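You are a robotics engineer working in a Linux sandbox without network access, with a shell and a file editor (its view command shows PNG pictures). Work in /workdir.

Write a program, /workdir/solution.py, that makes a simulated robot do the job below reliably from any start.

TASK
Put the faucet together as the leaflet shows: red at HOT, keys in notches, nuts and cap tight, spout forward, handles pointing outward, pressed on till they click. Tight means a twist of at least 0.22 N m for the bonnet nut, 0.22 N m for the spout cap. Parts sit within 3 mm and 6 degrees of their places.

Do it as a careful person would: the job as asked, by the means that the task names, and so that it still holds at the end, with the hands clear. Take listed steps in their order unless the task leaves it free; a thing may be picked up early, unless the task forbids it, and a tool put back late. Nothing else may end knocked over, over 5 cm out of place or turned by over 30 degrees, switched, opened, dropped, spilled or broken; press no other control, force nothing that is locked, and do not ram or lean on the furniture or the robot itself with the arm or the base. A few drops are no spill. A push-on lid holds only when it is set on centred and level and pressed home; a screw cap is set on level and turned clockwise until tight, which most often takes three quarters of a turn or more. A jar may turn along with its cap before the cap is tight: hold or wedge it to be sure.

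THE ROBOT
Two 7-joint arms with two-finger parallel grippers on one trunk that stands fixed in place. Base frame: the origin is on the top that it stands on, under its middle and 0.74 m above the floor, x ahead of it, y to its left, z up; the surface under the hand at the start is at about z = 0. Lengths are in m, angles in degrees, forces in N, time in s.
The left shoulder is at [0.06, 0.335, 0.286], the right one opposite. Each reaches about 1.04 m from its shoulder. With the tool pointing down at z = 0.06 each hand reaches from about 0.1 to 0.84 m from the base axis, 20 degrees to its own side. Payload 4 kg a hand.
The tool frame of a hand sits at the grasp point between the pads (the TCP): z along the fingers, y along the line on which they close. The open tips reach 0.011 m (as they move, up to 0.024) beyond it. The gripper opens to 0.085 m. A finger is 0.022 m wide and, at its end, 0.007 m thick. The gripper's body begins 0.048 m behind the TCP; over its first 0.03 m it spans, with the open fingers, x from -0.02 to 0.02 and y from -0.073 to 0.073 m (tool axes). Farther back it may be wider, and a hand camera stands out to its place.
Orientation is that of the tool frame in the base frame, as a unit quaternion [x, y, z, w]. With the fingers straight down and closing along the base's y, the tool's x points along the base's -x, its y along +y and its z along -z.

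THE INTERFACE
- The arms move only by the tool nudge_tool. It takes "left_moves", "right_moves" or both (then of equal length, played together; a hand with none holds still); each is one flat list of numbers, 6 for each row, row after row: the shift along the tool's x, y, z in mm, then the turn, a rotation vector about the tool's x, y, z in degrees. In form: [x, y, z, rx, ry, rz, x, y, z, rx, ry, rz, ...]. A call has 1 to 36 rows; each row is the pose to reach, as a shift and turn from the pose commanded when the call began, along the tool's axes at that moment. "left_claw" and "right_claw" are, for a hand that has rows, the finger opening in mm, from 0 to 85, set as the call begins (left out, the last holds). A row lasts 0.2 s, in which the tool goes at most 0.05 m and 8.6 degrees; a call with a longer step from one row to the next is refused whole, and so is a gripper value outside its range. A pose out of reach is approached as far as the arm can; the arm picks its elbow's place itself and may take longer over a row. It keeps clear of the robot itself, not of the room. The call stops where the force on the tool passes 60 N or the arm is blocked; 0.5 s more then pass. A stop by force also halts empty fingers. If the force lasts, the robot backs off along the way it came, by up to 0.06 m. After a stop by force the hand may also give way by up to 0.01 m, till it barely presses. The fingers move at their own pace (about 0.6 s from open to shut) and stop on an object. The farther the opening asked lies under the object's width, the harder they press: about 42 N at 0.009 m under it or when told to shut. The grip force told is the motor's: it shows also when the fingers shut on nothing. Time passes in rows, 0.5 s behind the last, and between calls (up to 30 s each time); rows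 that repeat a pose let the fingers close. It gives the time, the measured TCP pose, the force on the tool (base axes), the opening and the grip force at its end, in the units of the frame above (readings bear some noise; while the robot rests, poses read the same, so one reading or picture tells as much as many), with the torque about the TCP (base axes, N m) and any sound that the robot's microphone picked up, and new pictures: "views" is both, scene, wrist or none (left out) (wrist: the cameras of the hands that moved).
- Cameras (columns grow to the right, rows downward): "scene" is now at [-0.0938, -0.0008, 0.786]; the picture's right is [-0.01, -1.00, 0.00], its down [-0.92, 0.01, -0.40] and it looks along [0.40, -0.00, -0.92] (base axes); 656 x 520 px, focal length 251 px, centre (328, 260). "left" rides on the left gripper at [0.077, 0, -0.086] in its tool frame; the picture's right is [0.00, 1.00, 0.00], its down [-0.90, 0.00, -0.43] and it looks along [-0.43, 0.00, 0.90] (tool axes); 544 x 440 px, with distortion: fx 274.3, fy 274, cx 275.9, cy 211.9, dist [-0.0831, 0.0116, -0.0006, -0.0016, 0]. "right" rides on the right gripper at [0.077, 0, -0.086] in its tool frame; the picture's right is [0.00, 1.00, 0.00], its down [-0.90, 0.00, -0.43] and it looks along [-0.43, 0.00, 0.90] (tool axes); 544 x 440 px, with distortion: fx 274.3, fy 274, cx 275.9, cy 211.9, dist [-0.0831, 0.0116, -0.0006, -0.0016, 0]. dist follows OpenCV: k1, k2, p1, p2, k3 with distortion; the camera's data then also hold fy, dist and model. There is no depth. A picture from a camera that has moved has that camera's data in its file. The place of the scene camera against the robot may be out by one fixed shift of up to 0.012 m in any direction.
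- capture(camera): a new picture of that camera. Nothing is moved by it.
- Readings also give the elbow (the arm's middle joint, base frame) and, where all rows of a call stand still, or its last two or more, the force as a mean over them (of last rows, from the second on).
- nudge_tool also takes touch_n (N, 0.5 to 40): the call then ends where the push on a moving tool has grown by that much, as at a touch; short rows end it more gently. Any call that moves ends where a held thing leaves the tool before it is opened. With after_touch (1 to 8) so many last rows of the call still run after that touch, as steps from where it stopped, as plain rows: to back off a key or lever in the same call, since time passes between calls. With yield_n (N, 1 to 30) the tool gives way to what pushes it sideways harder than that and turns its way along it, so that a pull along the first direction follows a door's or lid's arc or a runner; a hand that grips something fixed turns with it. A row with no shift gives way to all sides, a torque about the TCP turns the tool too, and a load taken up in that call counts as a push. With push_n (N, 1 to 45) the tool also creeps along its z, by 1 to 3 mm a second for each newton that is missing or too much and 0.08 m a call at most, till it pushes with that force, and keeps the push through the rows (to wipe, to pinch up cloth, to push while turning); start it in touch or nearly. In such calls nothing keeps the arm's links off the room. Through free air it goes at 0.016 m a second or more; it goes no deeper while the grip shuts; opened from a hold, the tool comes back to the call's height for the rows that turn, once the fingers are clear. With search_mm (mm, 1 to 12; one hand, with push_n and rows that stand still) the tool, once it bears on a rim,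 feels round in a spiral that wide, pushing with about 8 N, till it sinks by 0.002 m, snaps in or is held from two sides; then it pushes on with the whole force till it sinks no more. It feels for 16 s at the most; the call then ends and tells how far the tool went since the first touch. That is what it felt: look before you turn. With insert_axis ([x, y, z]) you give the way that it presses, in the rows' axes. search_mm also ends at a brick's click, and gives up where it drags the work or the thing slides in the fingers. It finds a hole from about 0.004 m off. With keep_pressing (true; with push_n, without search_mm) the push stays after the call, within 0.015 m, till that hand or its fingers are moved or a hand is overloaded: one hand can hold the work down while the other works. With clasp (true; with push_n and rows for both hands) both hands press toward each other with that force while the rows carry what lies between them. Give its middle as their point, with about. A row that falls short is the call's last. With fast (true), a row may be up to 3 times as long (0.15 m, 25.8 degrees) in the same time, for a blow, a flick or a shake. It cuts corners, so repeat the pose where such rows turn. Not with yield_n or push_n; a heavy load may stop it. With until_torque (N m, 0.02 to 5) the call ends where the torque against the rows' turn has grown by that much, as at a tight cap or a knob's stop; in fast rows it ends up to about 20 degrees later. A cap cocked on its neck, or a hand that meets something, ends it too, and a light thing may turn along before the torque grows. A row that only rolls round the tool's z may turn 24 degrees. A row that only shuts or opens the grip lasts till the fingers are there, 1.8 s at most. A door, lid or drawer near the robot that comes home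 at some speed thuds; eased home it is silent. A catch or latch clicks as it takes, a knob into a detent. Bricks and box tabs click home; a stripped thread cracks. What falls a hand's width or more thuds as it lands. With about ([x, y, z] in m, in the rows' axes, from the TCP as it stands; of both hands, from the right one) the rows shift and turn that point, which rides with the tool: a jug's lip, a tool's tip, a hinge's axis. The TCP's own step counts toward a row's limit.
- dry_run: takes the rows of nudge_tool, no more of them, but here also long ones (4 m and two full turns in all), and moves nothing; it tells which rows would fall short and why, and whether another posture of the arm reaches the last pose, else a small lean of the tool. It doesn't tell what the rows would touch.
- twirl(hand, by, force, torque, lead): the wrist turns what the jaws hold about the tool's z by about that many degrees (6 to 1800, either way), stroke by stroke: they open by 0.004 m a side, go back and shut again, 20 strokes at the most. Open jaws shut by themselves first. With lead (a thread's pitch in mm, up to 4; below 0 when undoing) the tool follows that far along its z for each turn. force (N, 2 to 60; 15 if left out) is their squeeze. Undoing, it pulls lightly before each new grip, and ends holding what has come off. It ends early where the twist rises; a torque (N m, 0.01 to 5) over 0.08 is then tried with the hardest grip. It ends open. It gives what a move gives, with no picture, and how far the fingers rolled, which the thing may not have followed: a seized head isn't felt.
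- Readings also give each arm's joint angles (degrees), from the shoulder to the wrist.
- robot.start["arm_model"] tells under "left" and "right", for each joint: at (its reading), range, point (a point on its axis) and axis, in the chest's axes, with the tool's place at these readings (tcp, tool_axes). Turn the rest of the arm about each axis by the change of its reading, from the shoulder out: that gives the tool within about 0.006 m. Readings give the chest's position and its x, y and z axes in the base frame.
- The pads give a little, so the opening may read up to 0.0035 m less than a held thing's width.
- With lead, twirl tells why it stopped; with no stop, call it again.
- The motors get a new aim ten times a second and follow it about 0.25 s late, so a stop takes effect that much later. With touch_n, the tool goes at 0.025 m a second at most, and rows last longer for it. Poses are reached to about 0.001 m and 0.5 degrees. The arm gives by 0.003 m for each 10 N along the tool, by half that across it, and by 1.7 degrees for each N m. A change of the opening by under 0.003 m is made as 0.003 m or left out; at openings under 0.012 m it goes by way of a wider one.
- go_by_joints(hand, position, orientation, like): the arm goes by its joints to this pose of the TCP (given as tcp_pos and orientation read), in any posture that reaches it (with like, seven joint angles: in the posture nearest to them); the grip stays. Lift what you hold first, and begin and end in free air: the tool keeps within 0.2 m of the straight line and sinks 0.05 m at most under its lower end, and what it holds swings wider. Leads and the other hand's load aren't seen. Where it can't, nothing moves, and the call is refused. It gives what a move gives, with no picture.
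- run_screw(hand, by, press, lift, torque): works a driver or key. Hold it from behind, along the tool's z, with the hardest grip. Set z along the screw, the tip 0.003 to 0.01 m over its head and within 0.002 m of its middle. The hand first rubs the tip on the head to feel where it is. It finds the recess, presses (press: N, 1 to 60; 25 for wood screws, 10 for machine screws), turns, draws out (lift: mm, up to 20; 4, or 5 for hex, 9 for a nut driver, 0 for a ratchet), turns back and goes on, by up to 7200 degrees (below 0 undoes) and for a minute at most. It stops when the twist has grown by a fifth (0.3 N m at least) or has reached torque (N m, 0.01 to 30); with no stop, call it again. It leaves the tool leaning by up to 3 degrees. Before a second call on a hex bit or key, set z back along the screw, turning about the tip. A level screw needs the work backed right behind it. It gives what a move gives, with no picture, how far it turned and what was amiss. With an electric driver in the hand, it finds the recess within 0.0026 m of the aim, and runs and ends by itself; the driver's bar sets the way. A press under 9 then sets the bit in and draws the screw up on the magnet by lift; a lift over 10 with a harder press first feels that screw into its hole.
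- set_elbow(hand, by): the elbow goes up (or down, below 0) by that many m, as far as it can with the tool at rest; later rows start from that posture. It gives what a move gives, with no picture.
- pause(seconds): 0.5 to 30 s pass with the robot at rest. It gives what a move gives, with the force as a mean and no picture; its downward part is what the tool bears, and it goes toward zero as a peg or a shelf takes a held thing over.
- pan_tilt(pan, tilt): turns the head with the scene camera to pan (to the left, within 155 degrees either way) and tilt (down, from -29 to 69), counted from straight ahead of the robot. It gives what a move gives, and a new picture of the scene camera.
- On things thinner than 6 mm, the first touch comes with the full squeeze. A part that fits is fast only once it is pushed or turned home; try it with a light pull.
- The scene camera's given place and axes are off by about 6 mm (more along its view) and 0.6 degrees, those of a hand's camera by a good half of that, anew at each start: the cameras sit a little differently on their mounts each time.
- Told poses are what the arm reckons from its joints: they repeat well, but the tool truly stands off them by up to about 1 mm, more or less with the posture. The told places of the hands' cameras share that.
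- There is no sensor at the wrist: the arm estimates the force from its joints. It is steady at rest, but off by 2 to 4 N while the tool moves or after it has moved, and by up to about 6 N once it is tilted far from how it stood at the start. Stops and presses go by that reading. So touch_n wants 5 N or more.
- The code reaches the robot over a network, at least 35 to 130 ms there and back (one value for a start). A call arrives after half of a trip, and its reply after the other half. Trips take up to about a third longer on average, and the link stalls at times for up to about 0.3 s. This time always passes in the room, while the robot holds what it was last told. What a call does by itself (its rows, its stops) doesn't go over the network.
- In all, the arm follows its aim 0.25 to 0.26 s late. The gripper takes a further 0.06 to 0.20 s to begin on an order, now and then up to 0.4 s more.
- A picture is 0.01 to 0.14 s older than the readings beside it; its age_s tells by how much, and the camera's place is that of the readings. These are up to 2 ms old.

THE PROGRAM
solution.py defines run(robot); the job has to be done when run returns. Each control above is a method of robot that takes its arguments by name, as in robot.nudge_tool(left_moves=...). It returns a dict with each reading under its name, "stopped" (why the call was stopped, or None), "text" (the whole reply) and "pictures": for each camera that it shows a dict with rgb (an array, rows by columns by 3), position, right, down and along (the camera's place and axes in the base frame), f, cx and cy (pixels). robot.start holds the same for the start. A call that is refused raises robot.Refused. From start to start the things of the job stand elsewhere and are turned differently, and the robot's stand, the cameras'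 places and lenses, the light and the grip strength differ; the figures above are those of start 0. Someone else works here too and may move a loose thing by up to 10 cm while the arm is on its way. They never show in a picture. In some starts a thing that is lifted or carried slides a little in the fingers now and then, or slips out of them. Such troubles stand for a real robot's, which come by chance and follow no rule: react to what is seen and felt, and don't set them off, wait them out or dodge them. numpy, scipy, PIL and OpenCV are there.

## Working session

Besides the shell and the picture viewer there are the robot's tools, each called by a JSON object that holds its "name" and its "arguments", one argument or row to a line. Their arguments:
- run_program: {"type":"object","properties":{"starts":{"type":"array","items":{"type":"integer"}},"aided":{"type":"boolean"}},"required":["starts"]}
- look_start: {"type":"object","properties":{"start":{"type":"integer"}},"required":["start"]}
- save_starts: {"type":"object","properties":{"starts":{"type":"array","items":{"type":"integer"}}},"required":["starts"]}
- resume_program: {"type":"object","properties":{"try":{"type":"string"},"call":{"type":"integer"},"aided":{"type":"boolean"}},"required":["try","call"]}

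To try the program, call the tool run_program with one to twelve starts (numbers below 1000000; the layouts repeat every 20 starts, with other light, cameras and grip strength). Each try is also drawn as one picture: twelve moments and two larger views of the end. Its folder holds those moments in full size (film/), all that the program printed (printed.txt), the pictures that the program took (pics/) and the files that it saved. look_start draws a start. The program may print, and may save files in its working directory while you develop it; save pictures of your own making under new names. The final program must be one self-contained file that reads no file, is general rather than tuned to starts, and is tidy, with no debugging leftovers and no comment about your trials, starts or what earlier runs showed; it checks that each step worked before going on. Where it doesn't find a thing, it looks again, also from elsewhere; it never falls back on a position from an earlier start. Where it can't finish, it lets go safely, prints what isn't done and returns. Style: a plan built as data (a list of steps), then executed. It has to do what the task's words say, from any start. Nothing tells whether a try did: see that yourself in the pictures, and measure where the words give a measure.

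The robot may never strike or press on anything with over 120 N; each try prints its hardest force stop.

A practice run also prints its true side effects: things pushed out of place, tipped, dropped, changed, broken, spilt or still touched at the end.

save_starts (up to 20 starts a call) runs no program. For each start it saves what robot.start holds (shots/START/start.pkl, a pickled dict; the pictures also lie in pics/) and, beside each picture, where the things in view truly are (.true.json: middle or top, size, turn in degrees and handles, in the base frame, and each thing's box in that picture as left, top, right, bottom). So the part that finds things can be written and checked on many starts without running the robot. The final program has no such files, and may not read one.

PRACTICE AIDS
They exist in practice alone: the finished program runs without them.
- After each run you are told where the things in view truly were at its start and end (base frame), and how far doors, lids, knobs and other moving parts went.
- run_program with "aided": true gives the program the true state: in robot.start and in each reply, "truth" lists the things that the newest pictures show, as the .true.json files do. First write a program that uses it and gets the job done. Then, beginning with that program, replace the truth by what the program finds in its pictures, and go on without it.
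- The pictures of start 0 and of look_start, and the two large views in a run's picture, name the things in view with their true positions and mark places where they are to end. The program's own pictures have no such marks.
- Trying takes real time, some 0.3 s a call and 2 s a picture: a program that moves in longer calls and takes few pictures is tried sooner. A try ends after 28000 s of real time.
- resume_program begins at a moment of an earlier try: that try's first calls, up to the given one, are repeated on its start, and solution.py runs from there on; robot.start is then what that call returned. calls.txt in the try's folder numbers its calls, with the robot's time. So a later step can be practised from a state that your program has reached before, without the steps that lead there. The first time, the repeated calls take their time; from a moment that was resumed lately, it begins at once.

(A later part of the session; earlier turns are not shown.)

```bash
cd /workdir && ls && wc -l src/*.py dev/*.py && cat src/a_head.py src/b_shapes.py src/c_models.py
```

```text
dev
pics
runs
shots
solution.py
src
start0
   99 src/a_head.py
  144 src/b_shapes.py
   76 src/c_models.py
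  143 src/d_view.py
  172 src/e_match.py
  121 src/f_arm.py
  173 src/g_rig.py
   43 dev/ba1.py
   36 dev/base.py
    4 dev/build.py
   41 dev/collect.py
   39 dev/dims.py
   55 dev/geo.py
   52 dev/lib.py
   16 dev/mont.py
   67 dev/proto.py
 1281 total
"""Puts the faucet together as its leaflet shows.

Every thing has a small geometric model. The models are matched to camera pictures to find the things,
and serve as obstacles when grasps and arm paths are planned. PLAN, at the end, lists the steps.

Poses are 4x4 matrices in the base frame, lengths are in metres and angles in degrees; only the
models are written in millimetres.
"""
import itertools
from dataclasses import dataclass
from functools import cached_property

import cv2
import numpy as np
from scipy.interpolate import PchipInterpolator
from scipy.spatial.transform import Rotation

MM = 0.001
X, Y, Z = np.eye(3)


class Setback(Exception):
    """Something did not work out, but may at another attempt."""


# ---------------------------------------------------------------- poses

def frame(position=(0, 0, 0), rotation=np.eye(3)):
    pose = np.eye(4)
    pose[:3, :3], pose[:3, 3] = rotation, position
    return pose


def shift(x=0.0, y=0.0, z=0.0):
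    return frame((x, y, z))


def turn(axis, degrees):
    return frame(rotation=cv2.Rodrigues(np.radians(degrees) * np.asarray(axis, float))[0])


def carry(pose, points):
    return points @ pose[:3, :3].T + pose[:3, 3]


def carry_back(pose, points):
    return (points - pose[:3, 3]) @ pose[:3, :3]


def invert(pose):
    return np.linalg.inv(pose)


def displaced(pose, change, pivot=np.zeros(3)):
    """The pose after a shift and a turn (rotation vector, radians) in base axes, about a point of its own."""
    rotation = cv2.Rodrigues(np.array(change[3:], float))[0] @ pose[:3, :3]
    return frame(carry(pose, pivot) + change[:3] - rotation @ pivot, rotation)


def difference(pose, origin, pivot=np.zeros(3)):
    """The change that displaces origin to pose."""
    turned = Rotation.from_matrix(pose[:3, :3] @ origin[:3, :3].T)
    return np.r_[carry(pose, pivot) - carry(origin, pivot), turned.as_rotvec()]


def apart(one, other):
    """Distance and angle between two poses."""
    change = difference(one, other)
    return length(change[:3]), np.degrees(length(change[3:]))


def length(vectors):
    return np.sqrt(np.einsum('...i,...i', vectors, vectors))


def unit(vectors):
    return vectors / np.maximum(length(vectors), 1e-12)[..., None]


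def tilt_of(pose):
    return np.degrees(np.arccos(np.clip(pose[2, 2], -1, 1)))


def yaw_of(pose):
    return np.degrees(np.arctan2(pose[1, 0] - pose[0, 1], pose[0, 0] + pose[1, 1]))


def wrapped(degrees):
    return (degrees + 180) % 360 - 180


def grid(*axes):
    return np.stack(np.meshgrid(*axes, indexing='ij'), -1).reshape(-1, len(axes)).astype(float)


def thinned(rows, count):
    """At most count of the rows, spread over all of them."""
    return rows if len(rows) <= count else rows[np.linspace(0, len(rows) - 1, count).astype(int)]


# ---------------------------------------------------------------- shapes
# A shape has sharp edges (rows of point and tangent) and a skin (rows of point and normal).

def outside(*gaps):
    """Signed distance to a solid, from the signed distances to its bounding faces."""
    worst = np.maximum.reduce(gaps)
    return np.where(worst > 0, np.sqrt(sum(np.maximum(gap, 0) ** 2 for gap in gaps)), worst)


class Block:
    """A box, given by its spans along x, y and z; its edges are rounded by bevel."""

    def __init__(self, colour, *spans, bevel=0):
        self.colour, self.bevel = colour, bevel * MM
        low, high = np.array(spans, float).T * MM
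        self.centre, self.half = (low + high) / 2, (high - low) / 2
        pitch = max(1.2 * MM, self.half.max() / 14)
        ticks = [(np.arange(n) + 0.5) / n * 2 - 1 for n in np.ceil(2 * self.half / pitch).astype(int)]
        edges, skin = [], []
        for i, axis in enumerate(np.eye(3)):
            rows = grid(*[ticks[k] if k == i else [-1, 1] for k in range(3)])
            edges.append(np.c_[self.centre + rows * self.half, np.tile(axis, (len(rows), 1))])
            rows = grid(*[[-1, 1] if k == i else ticks[k] for k in range(3)])
            skin.append(np.c_[self.centre + rows * self.half, rows * axis])
        self.edges, self.skin = np.vstack(edges), np.vstack(skin)

    def distance(self, points):
        return outside(*(np.abs(points - self.centre) - self.half + self.bevel).T) - self.bevel

    def contour(self, eye):
        """All edges of a sharp box; of a rounded one, those that turn away from the eye."""
        if not self.bevel:
            return self.edges
        points, tangents = np.hsplit(self.edges, 2)
        outward = np.sign(points - self.centre) * (1 - tangents)
        normals = unit(np.cross(tangents, eye - points))
        normals *= np.sign(np.einsum('ij,ij->i', normals, outward))[:, None]
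        return np.c_[points + self.bevel * (normals - outward), tangents][np.all(normals * outward >= 0, 1)]


class Tube:
    """A round shape, swept smoothly through rows of (x, y, z, radius) that share one y."""

    def __init__(self, colour, *rows, bore=0, rims=(0, -1)):
        self.colour, self.bore, self.rows = colour, bore * MM, np.array(rows, float) * MM
        arc = np.r_[0, np.cumsum(length(np.diff(self.rows, axis=0)))]
        pitch = max(1.5 * MM, arc[-1] / 70)
        fine = PchipInterpolator(arc, self.rows)(np.linspace(0, arc[-1], max(3, int(arc[-1] / pitch))))
        centres, radii = fine[:, None, :3], fine[:, None, 3:]
        ahead = unit(np.gradient(centres, axis=0))
        angles = np.linspace(0, 2 * np.pi, 36, endpoint=False)[:, None]
        spokes = np.cos(angles) * np.cross(Y, ahead) + np.sin(angles) * Y
        around = np.cross(ahead, spokes)
        surface = centres + radii * spokes
        self.mesh = np.concatenate([surface, unit(np.cross(around, np.gradient(surface, axis=0)))], -1)
        edges, skin = [np.empty((0, 6))], [self.mesh[:, ::2].reshape(-1, 6)]
        for end in rims:
            outer, normal = radii[end].item(), np.tile(ahead[end] * (-1 if end == 0 else 1), (len(angles), 1))
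            edges += [np.c_[centres[end] + r * spokes[end], around[end]] for r in (outer, self.bore) if r]
            skin += [np.c_[centres[end] + r * spokes[end], normal] for r in np.linspace(self.bore, outer, 5)[1:-1]]
        self.edges, self.skin = np.vstack(edges), np.vstack(skin)

    def distance(self, points):
        nearest = np.inf
        for start, end in zip(self.rows, self.rows[1:]):
            span, offsets = length((end - start)[:3]), points - start[:3]
            along = offsets @ (end - start)[:3] / span
            radial = np.sqrt(np.maximum(np.einsum('ij,ij->i', offsets, offsets) - along ** 2, 0))
            side = radial - start[3] - (end - start)[3] * np.clip(along / span, 0, 1)
            if self.bore:
                side = np.maximum(side, self.bore - radial)
            nearest = np.minimum(nearest, outside(side, np.abs(along - span / 2) - span / 2))
        return nearest

    def contour(self, eye):
        """The rims, and the places where the surface turns away from the eye."""
        facing = np.einsum('ijk,ijk->ij', unit(eye - self.mesh[..., :3]), self.mesh[..., 3:])
        found = []
        for here, there, f0, f1 in ((self.mesh[:-1], self.mesh[1:], facing[:-1], facing[1:]),
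                                    (self.mesh, np.roll(self.mesh, 1, 1), facing, np.roll(facing, 1, 1))):
            flips = f0 * f1 < 0
            found.append(here[flips] + (there - here)[flips] * (f0[flips] / (f0 - f1)[flips])[:, None])
        points, normals = np.hsplit(np.vstack(found), 2)
        return np.vstack([self.edges, np.c_[points, unit(np.cross(normals, eye - points))]])


def lathe(colour, *profile, at=(0, 0), **more):
    """An upright Tube through rows of (z, radius)."""
    return Tube(colour, *[(*at, z, radius) for z, radius in profile], **more)


class Thing:
    """A rigid thing: its shapes, the ways in which it can lie, and its pose (None while unknown)."""

    def __init__(self, name, shapes, rests=(np.eye(4),), round_=False, key=None, berth=0.0):
        self.name, self.shapes, self.round, self.key, self.berth = name, shapes, round_, key, berth
        self.skin = np.vstack([shape.skin for shape in shapes])
        self.colours = np.concatenate([[shape.colour] * len(shape.skin) for shape in shapes])
        bare = self.distance(self.skin[:, :3] + 0.3 * MM * self.skin[:, 3:]) > 0
        self.skin, self.colours = self.skin[bare], self.colours[bare]
        self.middle = (self.skin[:, :3].min(0) + self.skin[:, :3].max(0)) / 2
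        self.reach = length(self.skin[:, :3] - self.middle).max()
        self.rests = [shift(z=-carry(rest, self.skin[:, :3])[:, 2].min()) @ rest for rest in rests]
        self.pose = None
        self.fixed = False

    @property
    def centre(self):
        return carry(self.pose, self.middle)

    def distance(self, points):
        """Signed distances of points that are given in the thing's own frame."""
        return np.minimum.reduce([shape.distance(points) for shape in self.shapes])

    def hides(self, points, eye):
        """Which points it hides from the eye, all in its own frame."""
        rays = unit(eye - points)
        closest = np.einsum('ij,ij->i', self.middle - points, rays)
        miss = length(points + rays * closest[:, None] - self.middle)
        chord = np.sqrt(np.maximum(self.reach ** 2 - miss ** 2, 0))
        gone, last = np.maximum(closest - chord, MM), np.minimum(closest + chord, length(eye - points))
        hidden, active = np.zeros(len(points), bool), np.flatnonzero(gone < last)
        for stride in np.geomspace(MM, 10 * MM, 14):
            gaps = self.distance(points[active] + rays[active] * gone[active, None])
            hidden[active] = gaps < -0.3 * MM
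            gone[active] += np.maximum(gaps + 0.5 * MM, stride)
            active = active[~hidden[active] & (gone[active] < last[active])]
        return hidden

    def seen_from(self, eye, pose, count=200):
        """The edges (point, tangent), the coloured spots and their colours that show from the eye."""
        eye = carry_back(pose, eye)
        edges = thinned(np.vstack([shape.contour(eye) for shape in self.shapes]), 2 * count)
        rays, normals = unit(eye - self.skin[:, :3]), self.skin[:, 3:]
        facing = np.einsum('ij,ij->i', rays, normals)
        mirrors_ceiling = (2 * facing[:, None] * normals - rays) @ pose[2, :3] > 0.55
        spots = np.flatnonzero((facing > 0.4) & ((self.colours != 'chrome') | mirrors_ceiling))
        spots = thinned(spots, count)
        shows = ~self.hides(np.vstack([edges[:, :3], self.skin[spots, :3]]), eye)
        edges, spots = edges[shows[:len(edges)]], spots[shows[len(edges):]]
        return (np.c_[carry(pose, edges[:, :3]), edges[:, 3:] @ pose[:3, :3].T],
                carry(pose, self.skin[spots, :3]), self.colours[spots])


# ---------------------------------------------------------------- the things of the job
# A part's origin is the middle of its foot; keys, levers and the spout's tube lie along its x.
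# The body's x points away from the user and its y toward HOT.

UPRIGHT = np.eye(4)
SEAT_Y = 101.6


def cartridge(colour):
    shapes = [lathe(colour, (0, 9.7), (35.3, 9.7)), lathe('brass', (35.3, 4.8), (60.3, 4.8)),
              Block('white', (9, 13.6), (-1.9, 1.9), (19, 32.5))]
    return Thing(f'{colour} cartridge', shapes, [UPRIGHT, turn(Y, -90)], key=Thing('key', shapes[2:]))


def nut():
    shapes = [lathe('chrome', (0, 19.7), (20, 19.6), rims=(0,)),
              lathe('chrome', (20, 19.6), (24, 19.4), bore=5.9, rims=(-1,))]
    return Thing('bonnet nut', shapes, round_=True)


def diverter():
    shapes = [lathe('white', (0, 7.3), (24.2, 7.3)), lathe('white', (24.2, 5.9), (40, 5.9))]
    return Thing('diverter', shapes, [UPRIGHT, turn(Y, 90)], round_=True)


def ring():
    return Thing('bearing ring', [lathe('dark', (0, 21.9), (7.7, 21.9), bore=14.6)], round_=True)


def spout():
    path = [(19, 24.4), (40, 31.3), (70, 44.4), (120, 70.8), (148, 84.6), (169, 87.3), (182, 79.3), (188.5, 47)]
    shapes = [lathe('chrome', (0, 20.7), (49.5, 20.7), bore=14),
              Tube('chrome', *[(x, 0, z, 9.5) for x, z in path], rims=(-1,))]
    return Thing('spout', shapes, [UPRIGHT, turn(Y, 14), turn(X, 90), turn(X, -90)])


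def cap():
    shapes = [lathe('chrome', (0, 20), (25, 20)), lathe('chrome', (25, 20), (30.4, 17), rims=(-1,)),
              lathe('chrome', (30.4, 17), (33.2, 8), (34, 0.1), rims=())]
    return Thing('spout cap', shapes, round_=True)


def handle(colour):
    shapes = [lathe('chrome', (0, 18.6), (33.4, 10.5)), lathe(colour, (33.4, 8.8), (34.5, 8.8), rims=(-1,)),
              Block('chrome', (8, 71.8), (-6.5, 6.5), (22.6, 31.3), bevel=3.3)]
    return Thing(f'{colour} handle', shapes, [UPRIGHT, turn(X, 101), turn(X, -101)])


def body():
    shapes = [Block('brown', (-60, 60), (-150, 150), (0, 52), bevel=3),
              Block('chrome', (-26.2, 26.2), (-131, 131), (45, 72), bevel=4),
              lathe('brass', (72, 13.1), (142, 13.1), bore=8.7, rims=(-1,))]
    for y in (SEAT_Y, -SEAT_Y):
        shapes += [lathe('brass', (72, 14.5), (97.2, 14.5), at=(0, y), bore=10.7, rims=(-1,)),
                   Block('white', (-56.1, -33.7), (y - 30.3, y + 30.3), (52.2, 52.4))]
    return Thing('faucet body', shapes)


def board():
    shapes = [Block('wood', (-144.5, 144.5), (-149.5, 149.5), (0, 9)),
              lathe('wood', (9, 12.8), (41, 12.8), at=(109.7, 115.2), rims=(-1,)),
              lathe('wood', (9, 16), (60.5, 16), at=(-76, 115.2), bore=12.2, rims=(-1,))]
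    return Thing('board', shapes)


def leaflet():
    return Thing('leaflet', [Block('white', (0, 3), (-210, 210), (0, 297))], [turn(Y, 27)], berth=0.012)


def robot_stand():
    shapes = [lathe('white', (0, 50), (340, 54), at=(60, y)) for y in (335, -335)]
    shapes += [lathe('dark', (0, 49), (50, 49)), Block('dark', (-50, 73), (-34, 34), (50, 92)),
               Tube('dark', (0, 0, 60, 24), (-160, 0, 760, 28)), Block('dark', (-210, -50), (-80, 80), (720, 880))]
    return Thing('robot', shapes, berth=0.004)
```

```bash
cd /workdir && cat src/d_view.py src/e_match.py
```

```text
# ---------------------------------------------------------------- pictures

TONE_MIX = np.float32([[0.3, 0.5, 0.2], [1, 0, -1], [-0.5, 1, -0.5]])
POWER = 1.6
COLOURS = {  # middle and spread of brightness, warmth and greenness, counted from the table's
    'table': ((-0.1, 0, 0), (0.5, 0.04, 0.016)),
    'wood': ((0.05, 0.58, -0.02), (0.45, 0.12, 0.028)),
    'brown': ((-0.35, 0.62, -0.06), (0.3, 0.14, 0.04)),
    'brass': ((-0.3, 1.15, 0.21), (0.7, 0.35, 0.09)),
    'red': ((-0.6, 1.0, -0.42), (0.6, 0.32, 0.12)),
    'blue': ((-0.6, -0.62, -0.15), (0.6, 0.26, 0.07)),
    'white': ((0.4, 0.14, -0.07), (0.45, 0.1, 0.026)),
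    'chrome': ((0.35, 0.16, -0.06), (0.5, 0.09, 0.025)),
    'dark': ((-0.75, 0.03, -0.075), (0.3, 0.08, 0.028)),
}


class Camera:
    """What is known about one camera: how it truly sits against its told place, and how it renders the table."""

    def __init__(self):
        self.error = np.eye(4)
        self.table_tone = np.float32([4.7, 0.03, 0.09])


def sample(image, pixels, interpolation=cv2.INTER_LINEAR):
    """The image's values at a table of pixel positions."""
    return cv2.remap(image, pixels.astype(np.float32), None, interpolation)


class View:
    """A picture, with the pose of its camera and the parts of the robot that are in it."""

    def __init__(self, picture, camera, robot_balls=np.empty((0, 4))):
        self.rgb, self.camera = picture['rgb'], camera
        axes = Rotation.from_matrix(np.array([picture['right'], picture['down'], picture['along']]).T)
        self.told = frame(picture['position'], axes.as_matrix())
        self.focal = np.array([picture['f'], picture.get('fy', picture['f'])])
        self.middle = np.array([picture['cx'], picture['cy']])
        self.lens = picture.get('dist', np.zeros(5))
        self.likenesses = {}
        self.size = np.array(self.rgb.shape[1::-1])
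        self.robot_depth = np.full(self.rgb.shape[:2], 9.0, np.float32)
        depths = carry_back(self.pose, robot_balls[:, :3])[:, 2]
        for i in np.argsort(-depths):
            if depths[i] > robot_balls[i, 3]:
                centre = np.round(self.project(robot_balls[i, :3])).astype(int).tolist()
                cv2.circle(self.robot_depth, centre, int(self.focal[0] * robot_balls[i, 3] / depths[i]), depths[i], -1)

    @property
    def pose(self):
        return self.told @ self.camera.error

    @property
    def eye(self):
        return self.pose[:3, 3]

    def project(self, points):
        local = carry_back(self.pose, points)
        depth = np.maximum(local[..., 2], MM)
        x, y = local[..., 0] / depth, local[..., 1] / depth
        k1, k2, p1, p2, k3 = self.lens
        rr = np.minimum(x * x + y * y, 2.5)
        swell = 1 + rr * (k1 + rr * (k2 + rr * k3))
        bent = [x * swell + 2 * p1 * x * y + p2 * (rr + 2 * x * x), y * swell + 2 * p2 * x * y + p1 * (rr + 2 * y * y)]
        return np.stack(bent, -1) * self.focal + self.middle

    def shows(self, points):
        """Which points are in the picture and not behind the robot."""
        pixels, depths = self.project(points), carry_back(self.pose, points)[..., 2]
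        column, row = np.moveaxis(np.clip(pixels + 0.5, 0, self.size - 1).astype(int), -1, 0)
        within = np.all((pixels > 3) & (pixels < self.size - 4), -1)
        return within & (depths > 0.03) & (depths < self.robot_depth[row, column])

    def beside(self, things):
        """Per pixel: 1 where none of the things is."""
        free = np.ones(self.rgb.shape[:2], np.float32)
        for thing, shape in ((thing, shape) for thing in things for shape in thing.shapes):
            points = carry(thing.pose, np.vstack([shape.edges, thinned(shape.skin, 300)])[:, :3])
            local = carry_back(self.pose, points)
            ahead = local[:, 2] > 0.65 * length(local[:, :2])
            if ahead.any():
                cv2.fillConvexPoly(free, cv2.convexHull(np.round(self.project(points[ahead])).astype(np.int32)), 0)
        return cv2.erode(free, np.ones((3, 3)))

    def pixel_size(self, points):
        return length(points - self.eye) / self.focal[0]

    @cached_property
    def tones(self):
        """Per pixel: log brightness, warmth (red against blue) and greenness, counted from the table's."""
        tones = np.log(cv2.GaussianBlur(self.rgb.astype(np.float32), (0, 0), 0.8) + 12) @ TONE_MIX.T
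        bright, warm, green = tones[::3, ::3].reshape(-1, 3).T
        table = (bright > 4.1) & (np.abs(warm) < 0.2) & (green > 0.05)
        if table.mean() > 0.02:
            self.camera.table_tone = np.median([bright[table], warm[table], green[table]], 1)
        return tones - self.camera.table_tone

    def likeness(self, colour):
        """Per pixel, from 0 to 1: how well it matches one of COLOURS."""
        if colour not in self.likenesses:
            middle, spread = np.float32(COLOURS[colour])
            near = 1 / (1 + (length((self.tones - middle) / spread) / 2) ** 4)
            self.likenesses[colour] = near if colour == 'table' else near * (1 - self.likeness('table'))
        return self.likenesses[colour]

    @cached_property
    def lines(self):
        """Per pixel: the direction of an edge there, as a vector at twice its angle; sharp, blurred and more so."""
        dx, dy = self.slopes
        xx, yy, xy = (cv2.GaussianBlur((a * b).sum(2), (0, 0), 0.6) for a, b in ((dx, dx), (dy, dy), (dx, dy)))
        floor = 0.018 ** 2 + 2 * np.median(xx + yy)
        field = np.stack([xx - yy, 2 * xy], -1) / (xx + yy + floor)[..., None]
        return [field] + [cv2.GaussianBlur(field, (0, 0), blur) for blur in (1.5, 3.5)]

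    @cached_property
    def slopes(self):
        """The picture's gradients to the right and downward, as shares of the brightness round about."""
        light = cv2.GaussianBlur(self.rgb.astype(np.float32) ** POWER, (0, 0), 0.6)
        level = cv2.GaussianBlur(light.mean(2), (0, 0), 6)[..., None] + 15 ** POWER
        mixed = light @ (TONE_MIX.T * np.float32([1, 0.8, 1.5]))
        return [cv2.Scharr(mixed, -1, *way) / (32 * POWER * level) for way in ((1, 0), (0, 1))]

    def normals(self, edges):
        """The unit normals of model edges in the picture."""
        way = unit(self.project(edges[:, :3] + 0.1 * MM * edges[:, 3:]) - self.project(edges[:, :3]))
        return np.c_[way[:, 1], -way[:, 0]]

    def edge_offsets(self, points, normals, reach):
        """How many pixels along its normal each point is from the likeliest edge, and how clear that edge is."""
        steps = np.arange(-reach - 0.5, reach + 0.6, 0.5)
        pixels = self.project(points)[:, None] + normals[:, None] * steps[:, None]
        dx, dy = (sample(slope, pixels, cv2.INTER_CUBIC) for slope in self.slopes)
        nx, ny = normals.T[:, :, None, None]
        across, along = length(dx * nx + dy * ny), length(dx * ny - dy * nx)
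        before, here, after = across[:, :-2], across[:, 1:-1], across[:, 2:]
        clear = np.maximum(here - 1.5 * along[:, 1:-1], 0) * ((here >= before) & (here > after))
        best = np.argmax(np.sqrt(clear) * np.exp(-0.7 * (steps[1:-1] / reach) ** 2), 1)
        before, here, after, clear = (a[np.arange(len(points)), best] for a in (before, here, after, clear))
        offsets = steps[best + 1] + 0.25 * (before - after) / np.minimum(before - 2 * here + after, -1e-6)
        return np.clip(offsets, -reach - 1, reach + 1), clear ** 2 / (clear ** 2 + 0.03 ** 2)


# ---------------------------------------------------------------- matching models to pictures

def slack(across, up, tilt, spin):
    """How far a pose may be off: mm sideways and up, degrees of tilt and about the vertical."""
    return np.r_[np.array([across, across, up]) * MM, np.radians([tilt, tilt, spin])]


def showing(thing, pose, view, screens=(), count=200):
    """The edges, spots and spot colours of a thing that neither the robot nor one of the screens hides in a view."""
    edges, spots, colours = thing.seen_from(view.eye, pose, count)
    points = np.vstack([edges[:, :3], spots])
    shows = view.shows(points)
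    for screen in screens:
        shows[shows] = ~screen.hides(carry_back(screen.pose, points[shows]), carry_back(screen.pose, view.eye))
    on_edge, on_spot = shows[:len(edges)], shows[len(edges):]
    return edges[on_edge], spots[on_spot], colours[on_spot]


def edge_equations(edges, view, reach):
    """For each edge point: its distance to the picture's edge, how that changes as it moves, and its weight."""
    points, normals = edges[:, :3], view.normals(edges)
    offsets, clear = view.edge_offsets(points, normals, reach)
    moved = view.project(points[:, None] + 0.1 * MM * np.eye(3)) - view.project(points)[:, None]
    gradients = np.einsum('ijk,ik->ij', moved, normals) / (0.1 * MM)
    covered = len(np.unique(np.round(view.project(points) / 4), axis=0))
    return offsets, gradients, clear * covered / len(points)


def robust_solution(rows, offsets, weights, spread, pull, scale):
    """The change that best explains the offsets, discounting outliers and staying within spread of pull."""
    change = np.zeros(len(spread))
    for width in np.geomspace(3 * scale, scale, 5):
        trust = weights / (1 + ((offsets - rows @ change) / width) ** 2) ** 2
        change = np.linalg.solve((rows.T * trust) @ rows + np.diag(spread ** -2.0),
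                                 (rows.T * trust) @ offsets + pull / spread ** 2)
    return change


def fit(thing, pose, views, spread, screens=(), reaches=(4, 3, 2, 1.5), expected=None, pivot=None):
    """The pose near the given one at which the thing's edges lie on those in the views."""
    expected, pivot = pose if expected is None else expected, thing.middle if pivot is None else pivot
    for reach in reaches:
        equations = [np.empty((0, 8))]
        for view in views:
            edges = showing(thing, pose, view, screens, 300)[0]
            if len(edges):
                offsets, gradients, weights = edge_equations(edges, view, reach)
                levers = edges[:, :3] - carry(pose, pivot)
                equations.append(np.c_[offsets, weights, gradients, np.cross(levers, gradients)])
        table, pull = np.vstack(equations), difference(expected, pose, pivot)
        pose = displaced(pose, robust_solution(table[:, 2:], table[:, 0], table[:, 1], spread, pull, reach / 2), pivot)
    return pose


def calibrate(thing, views, spread):
    """Finds the pose of a fixed thing together with the mounting error of the camera that took the views."""
    camera, expected = views[0].camera, thing.pose
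    for reach in (8, 6, 4, 3, 2, 1.5, 1.5):
        equations = []
        for view in views:
            edges = showing(thing, thing.pose, view, count=600)[0]
            if len(edges):
                offsets, gradients, weights = edge_equations(edges, view, reach)
                axes, points = view.pose[:3, :3], edges[:, :3]
                equations.append(np.c_[offsets, weights, gradients, np.cross(points - thing.pose[:3, 3], gradients),
                                       -gradients @ axes, -np.cross(points - view.eye, gradients) @ axes])
        table = np.vstack(equations)
        pull = np.r_[difference(expected, thing.pose), difference(np.eye(4), camera.error)]
        change = robust_solution(table[:, 2:], table[:, 0], table[:, 1], np.r_[spread, slack(3, 3, 0.4, 0.4)], pull,
                                 reach / 2)
        thing.pose = displaced(thing.pose, change[:6])
        camera.error = camera.error @ displaced(np.eye(4), change[6:])


def agreement(thing, pose, views, screens=(), changes=np.zeros((1, 6)), blur=0):
    """How well the views agree with the thing at each change of a pose (0 to 1), and how many pixels say so."""
    centre, turns = carry(pose, thing.middle), Rotation.from_rotvec(changes[:, 3:]).as_matrix()
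    total, amount = np.zeros(len(changes)), 0
    for view in views:
        edges, spots, colours = showing(thing, pose, view, screens, 110)
        if len(edges) < 6:
            continue
        points = np.vstack([edges[:, :3], spots])
        pixels = view.project((points - centre) @ turns.transpose(0, 2, 1) + centre + changes[:, None, :3])
        nx, ny = view.normals(edges).T
        along = sample(view.lines[blur], pixels[:, :len(edges)]) * np.c_[nx * nx - ny * ny, 2 * nx * ny]
        score = along.sum(2).mean(1)
        if len(spots):
            score = 0.6 * score + 0.4 * np.mean([
                sample(view.likeness(colour), pixels[:, len(edges):][:, colours == colour]).mean(1)
                for colour in set(colours)], 0)
        covered = len(np.unique(np.round(view.project(edges[:, :3]) / 2), axis=0))
        total, amount = total + covered * score, amount + covered
    return total / max(amount, 1), amount


def polish(thing, pose, views, spread, screens=(), blurs=(2, 2, 1, 1, 0)):
    """Climbs from a rough pose to a nearby one that agrees better with the views."""
    random = np.random.default_rng(0)
    for blur in blurs:
        changes = random.normal(size=(160, 6)) * spread
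        changes[0] = 0
        scores = agreement(thing, pose, views, screens, changes, blur)[0]
        best = changes[np.argsort(-scores)[:10]]
        pose, spread = displaced(pose, best.mean(0), thing.middle), 0.3 * spread + 0.8 * best.std(0)
    return pose


def find_key(thing, pose, views):
    """The pose, turned about the thing's axis, that puts its key where the views show it, and how sure that is."""
    stand_in = Thing('', thing.shapes[:-1])
    stand_in.pose = pose
    options = [pose @ turn(Z, spin) for spin in range(0, 360, 8)]
    evidence = [(score[0] - 0.35) * amount
                for score, amount in (agreement(thing.key, option, views, [stand_in]) for option in options)]
    return options[np.argmax(evidence)], max(evidence)


def best_views(point, views, count=3):
    return sorted((view for view in views if view.shows(point)), key=lambda view: view.pixel_size(point))[:count]


def likely_poses(thing, views, area, ground, known, count):
    """Poses at rest within an area (low and high corner) at which the views show the thing's colours."""
    def layer(colour, level):
        if (colour, level) not in layers:
            points = cells + np.outer(floor.ravel() + level * 2 * pitch, Z)
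            total, weight = 0, 0.1 * (0.004 ** -2)
            for view, free in zip(views, unclaimed):
                pixels = view.project(points).reshape(*floor.shape, 2)
                trust = sample(free, pixels) * (view.shows(points) / view.pixel_size(points) ** 2).reshape(floor.shape)
                total, weight = total + trust * sample(view.likeness(colour), pixels), weight + trust
            layers[colour, level] = np.pad((total / weight).astype(np.float32), margin)
        return layers[colour, level]

    def mean_over(points, colour, centre):
        places = np.round(np.c_[(points - centre)[:, :2] / pitch + margin, points[:, 2] / (2 * pitch)]).astype(int)
        return np.mean([layer(colour, k)[i:i + floor.shape[0], j:j + floor.shape[1]] for i, j, k in places], 0)

    pitch = np.clip(thing.reach / 18, 3 * MM, 10 * MM)
    axes = [np.arange(low, high, pitch) for low, high in zip(*area)]
    cells, margin, layers = grid(*axes, [0]), int(thing.reach / pitch) + 10, {}
    floor = ground(cells).reshape(len(axes[0]), len(axes[1]))
    unclaimed = [view.beside(known) for view in views]
    found = []
    for rest in thing.rests:
        points, normals = carry(rest, thing.skin[:, :3]), thing.skin[:, 3:] @ rest[:3, :3].T
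        telling = normals[:, 2] > np.where(thing.colours == 'chrome', 0.85, -0.3)
        groups = {colour: thinned((points - MM * normals)[telling & (thing.colours == colour)], 16)
                  for colour in set(thing.colours[telling])}
        main = max(groups, key=lambda colour: np.sum(thing.colours == colour))
        around = points + normals * (1, 1, 0) * 3 * pitch
        halo = thinned(around[(thing.colours == main) & (thing.distance(carry_back(rest, around)) > 2.5 * pitch)], 24)
        symmetric = (thing.round or thing.key) and tilt_of(rest) < 1
        for yaw in [0] if symmetric else np.arange(0, 360, np.degrees(2.5 * pitch / thing.reach)):
            spin = turn(Z, yaw)
            centre = carry(spin @ rest, thing.middle) * (1, 1, 0)
            scores = np.mean([mean_over(carry(spin, spots), colour, centre) for colour, spots in groups.items()], 0)
            scores -= 0.7 * mean_over(carry(spin, halo), main, centre)
            peaks = np.flatnonzero(scores == cv2.dilate(scores, np.ones((9, 9))))
            for peak in peaks[np.argsort(-scores.flat[peaks])[:count]]:
                found.append((scores.flat[peak], frame(cells[peak] - centre + floor.flat[peak] * Z) @ spin @ rest))
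    chosen = []
    for score, pose in sorted(found, key=lambda each: -each[0]):
        gaps = [difference(pose, other, thing.middle) for other in chosen]
        if score > 0.05 and all(length(gap[:3]) > 4 * pitch or length(gap[3:]) > 0.9 for gap in gaps):
            chosen.append(pose)
        if len(chosen) == count:
            break
    return chosen
```

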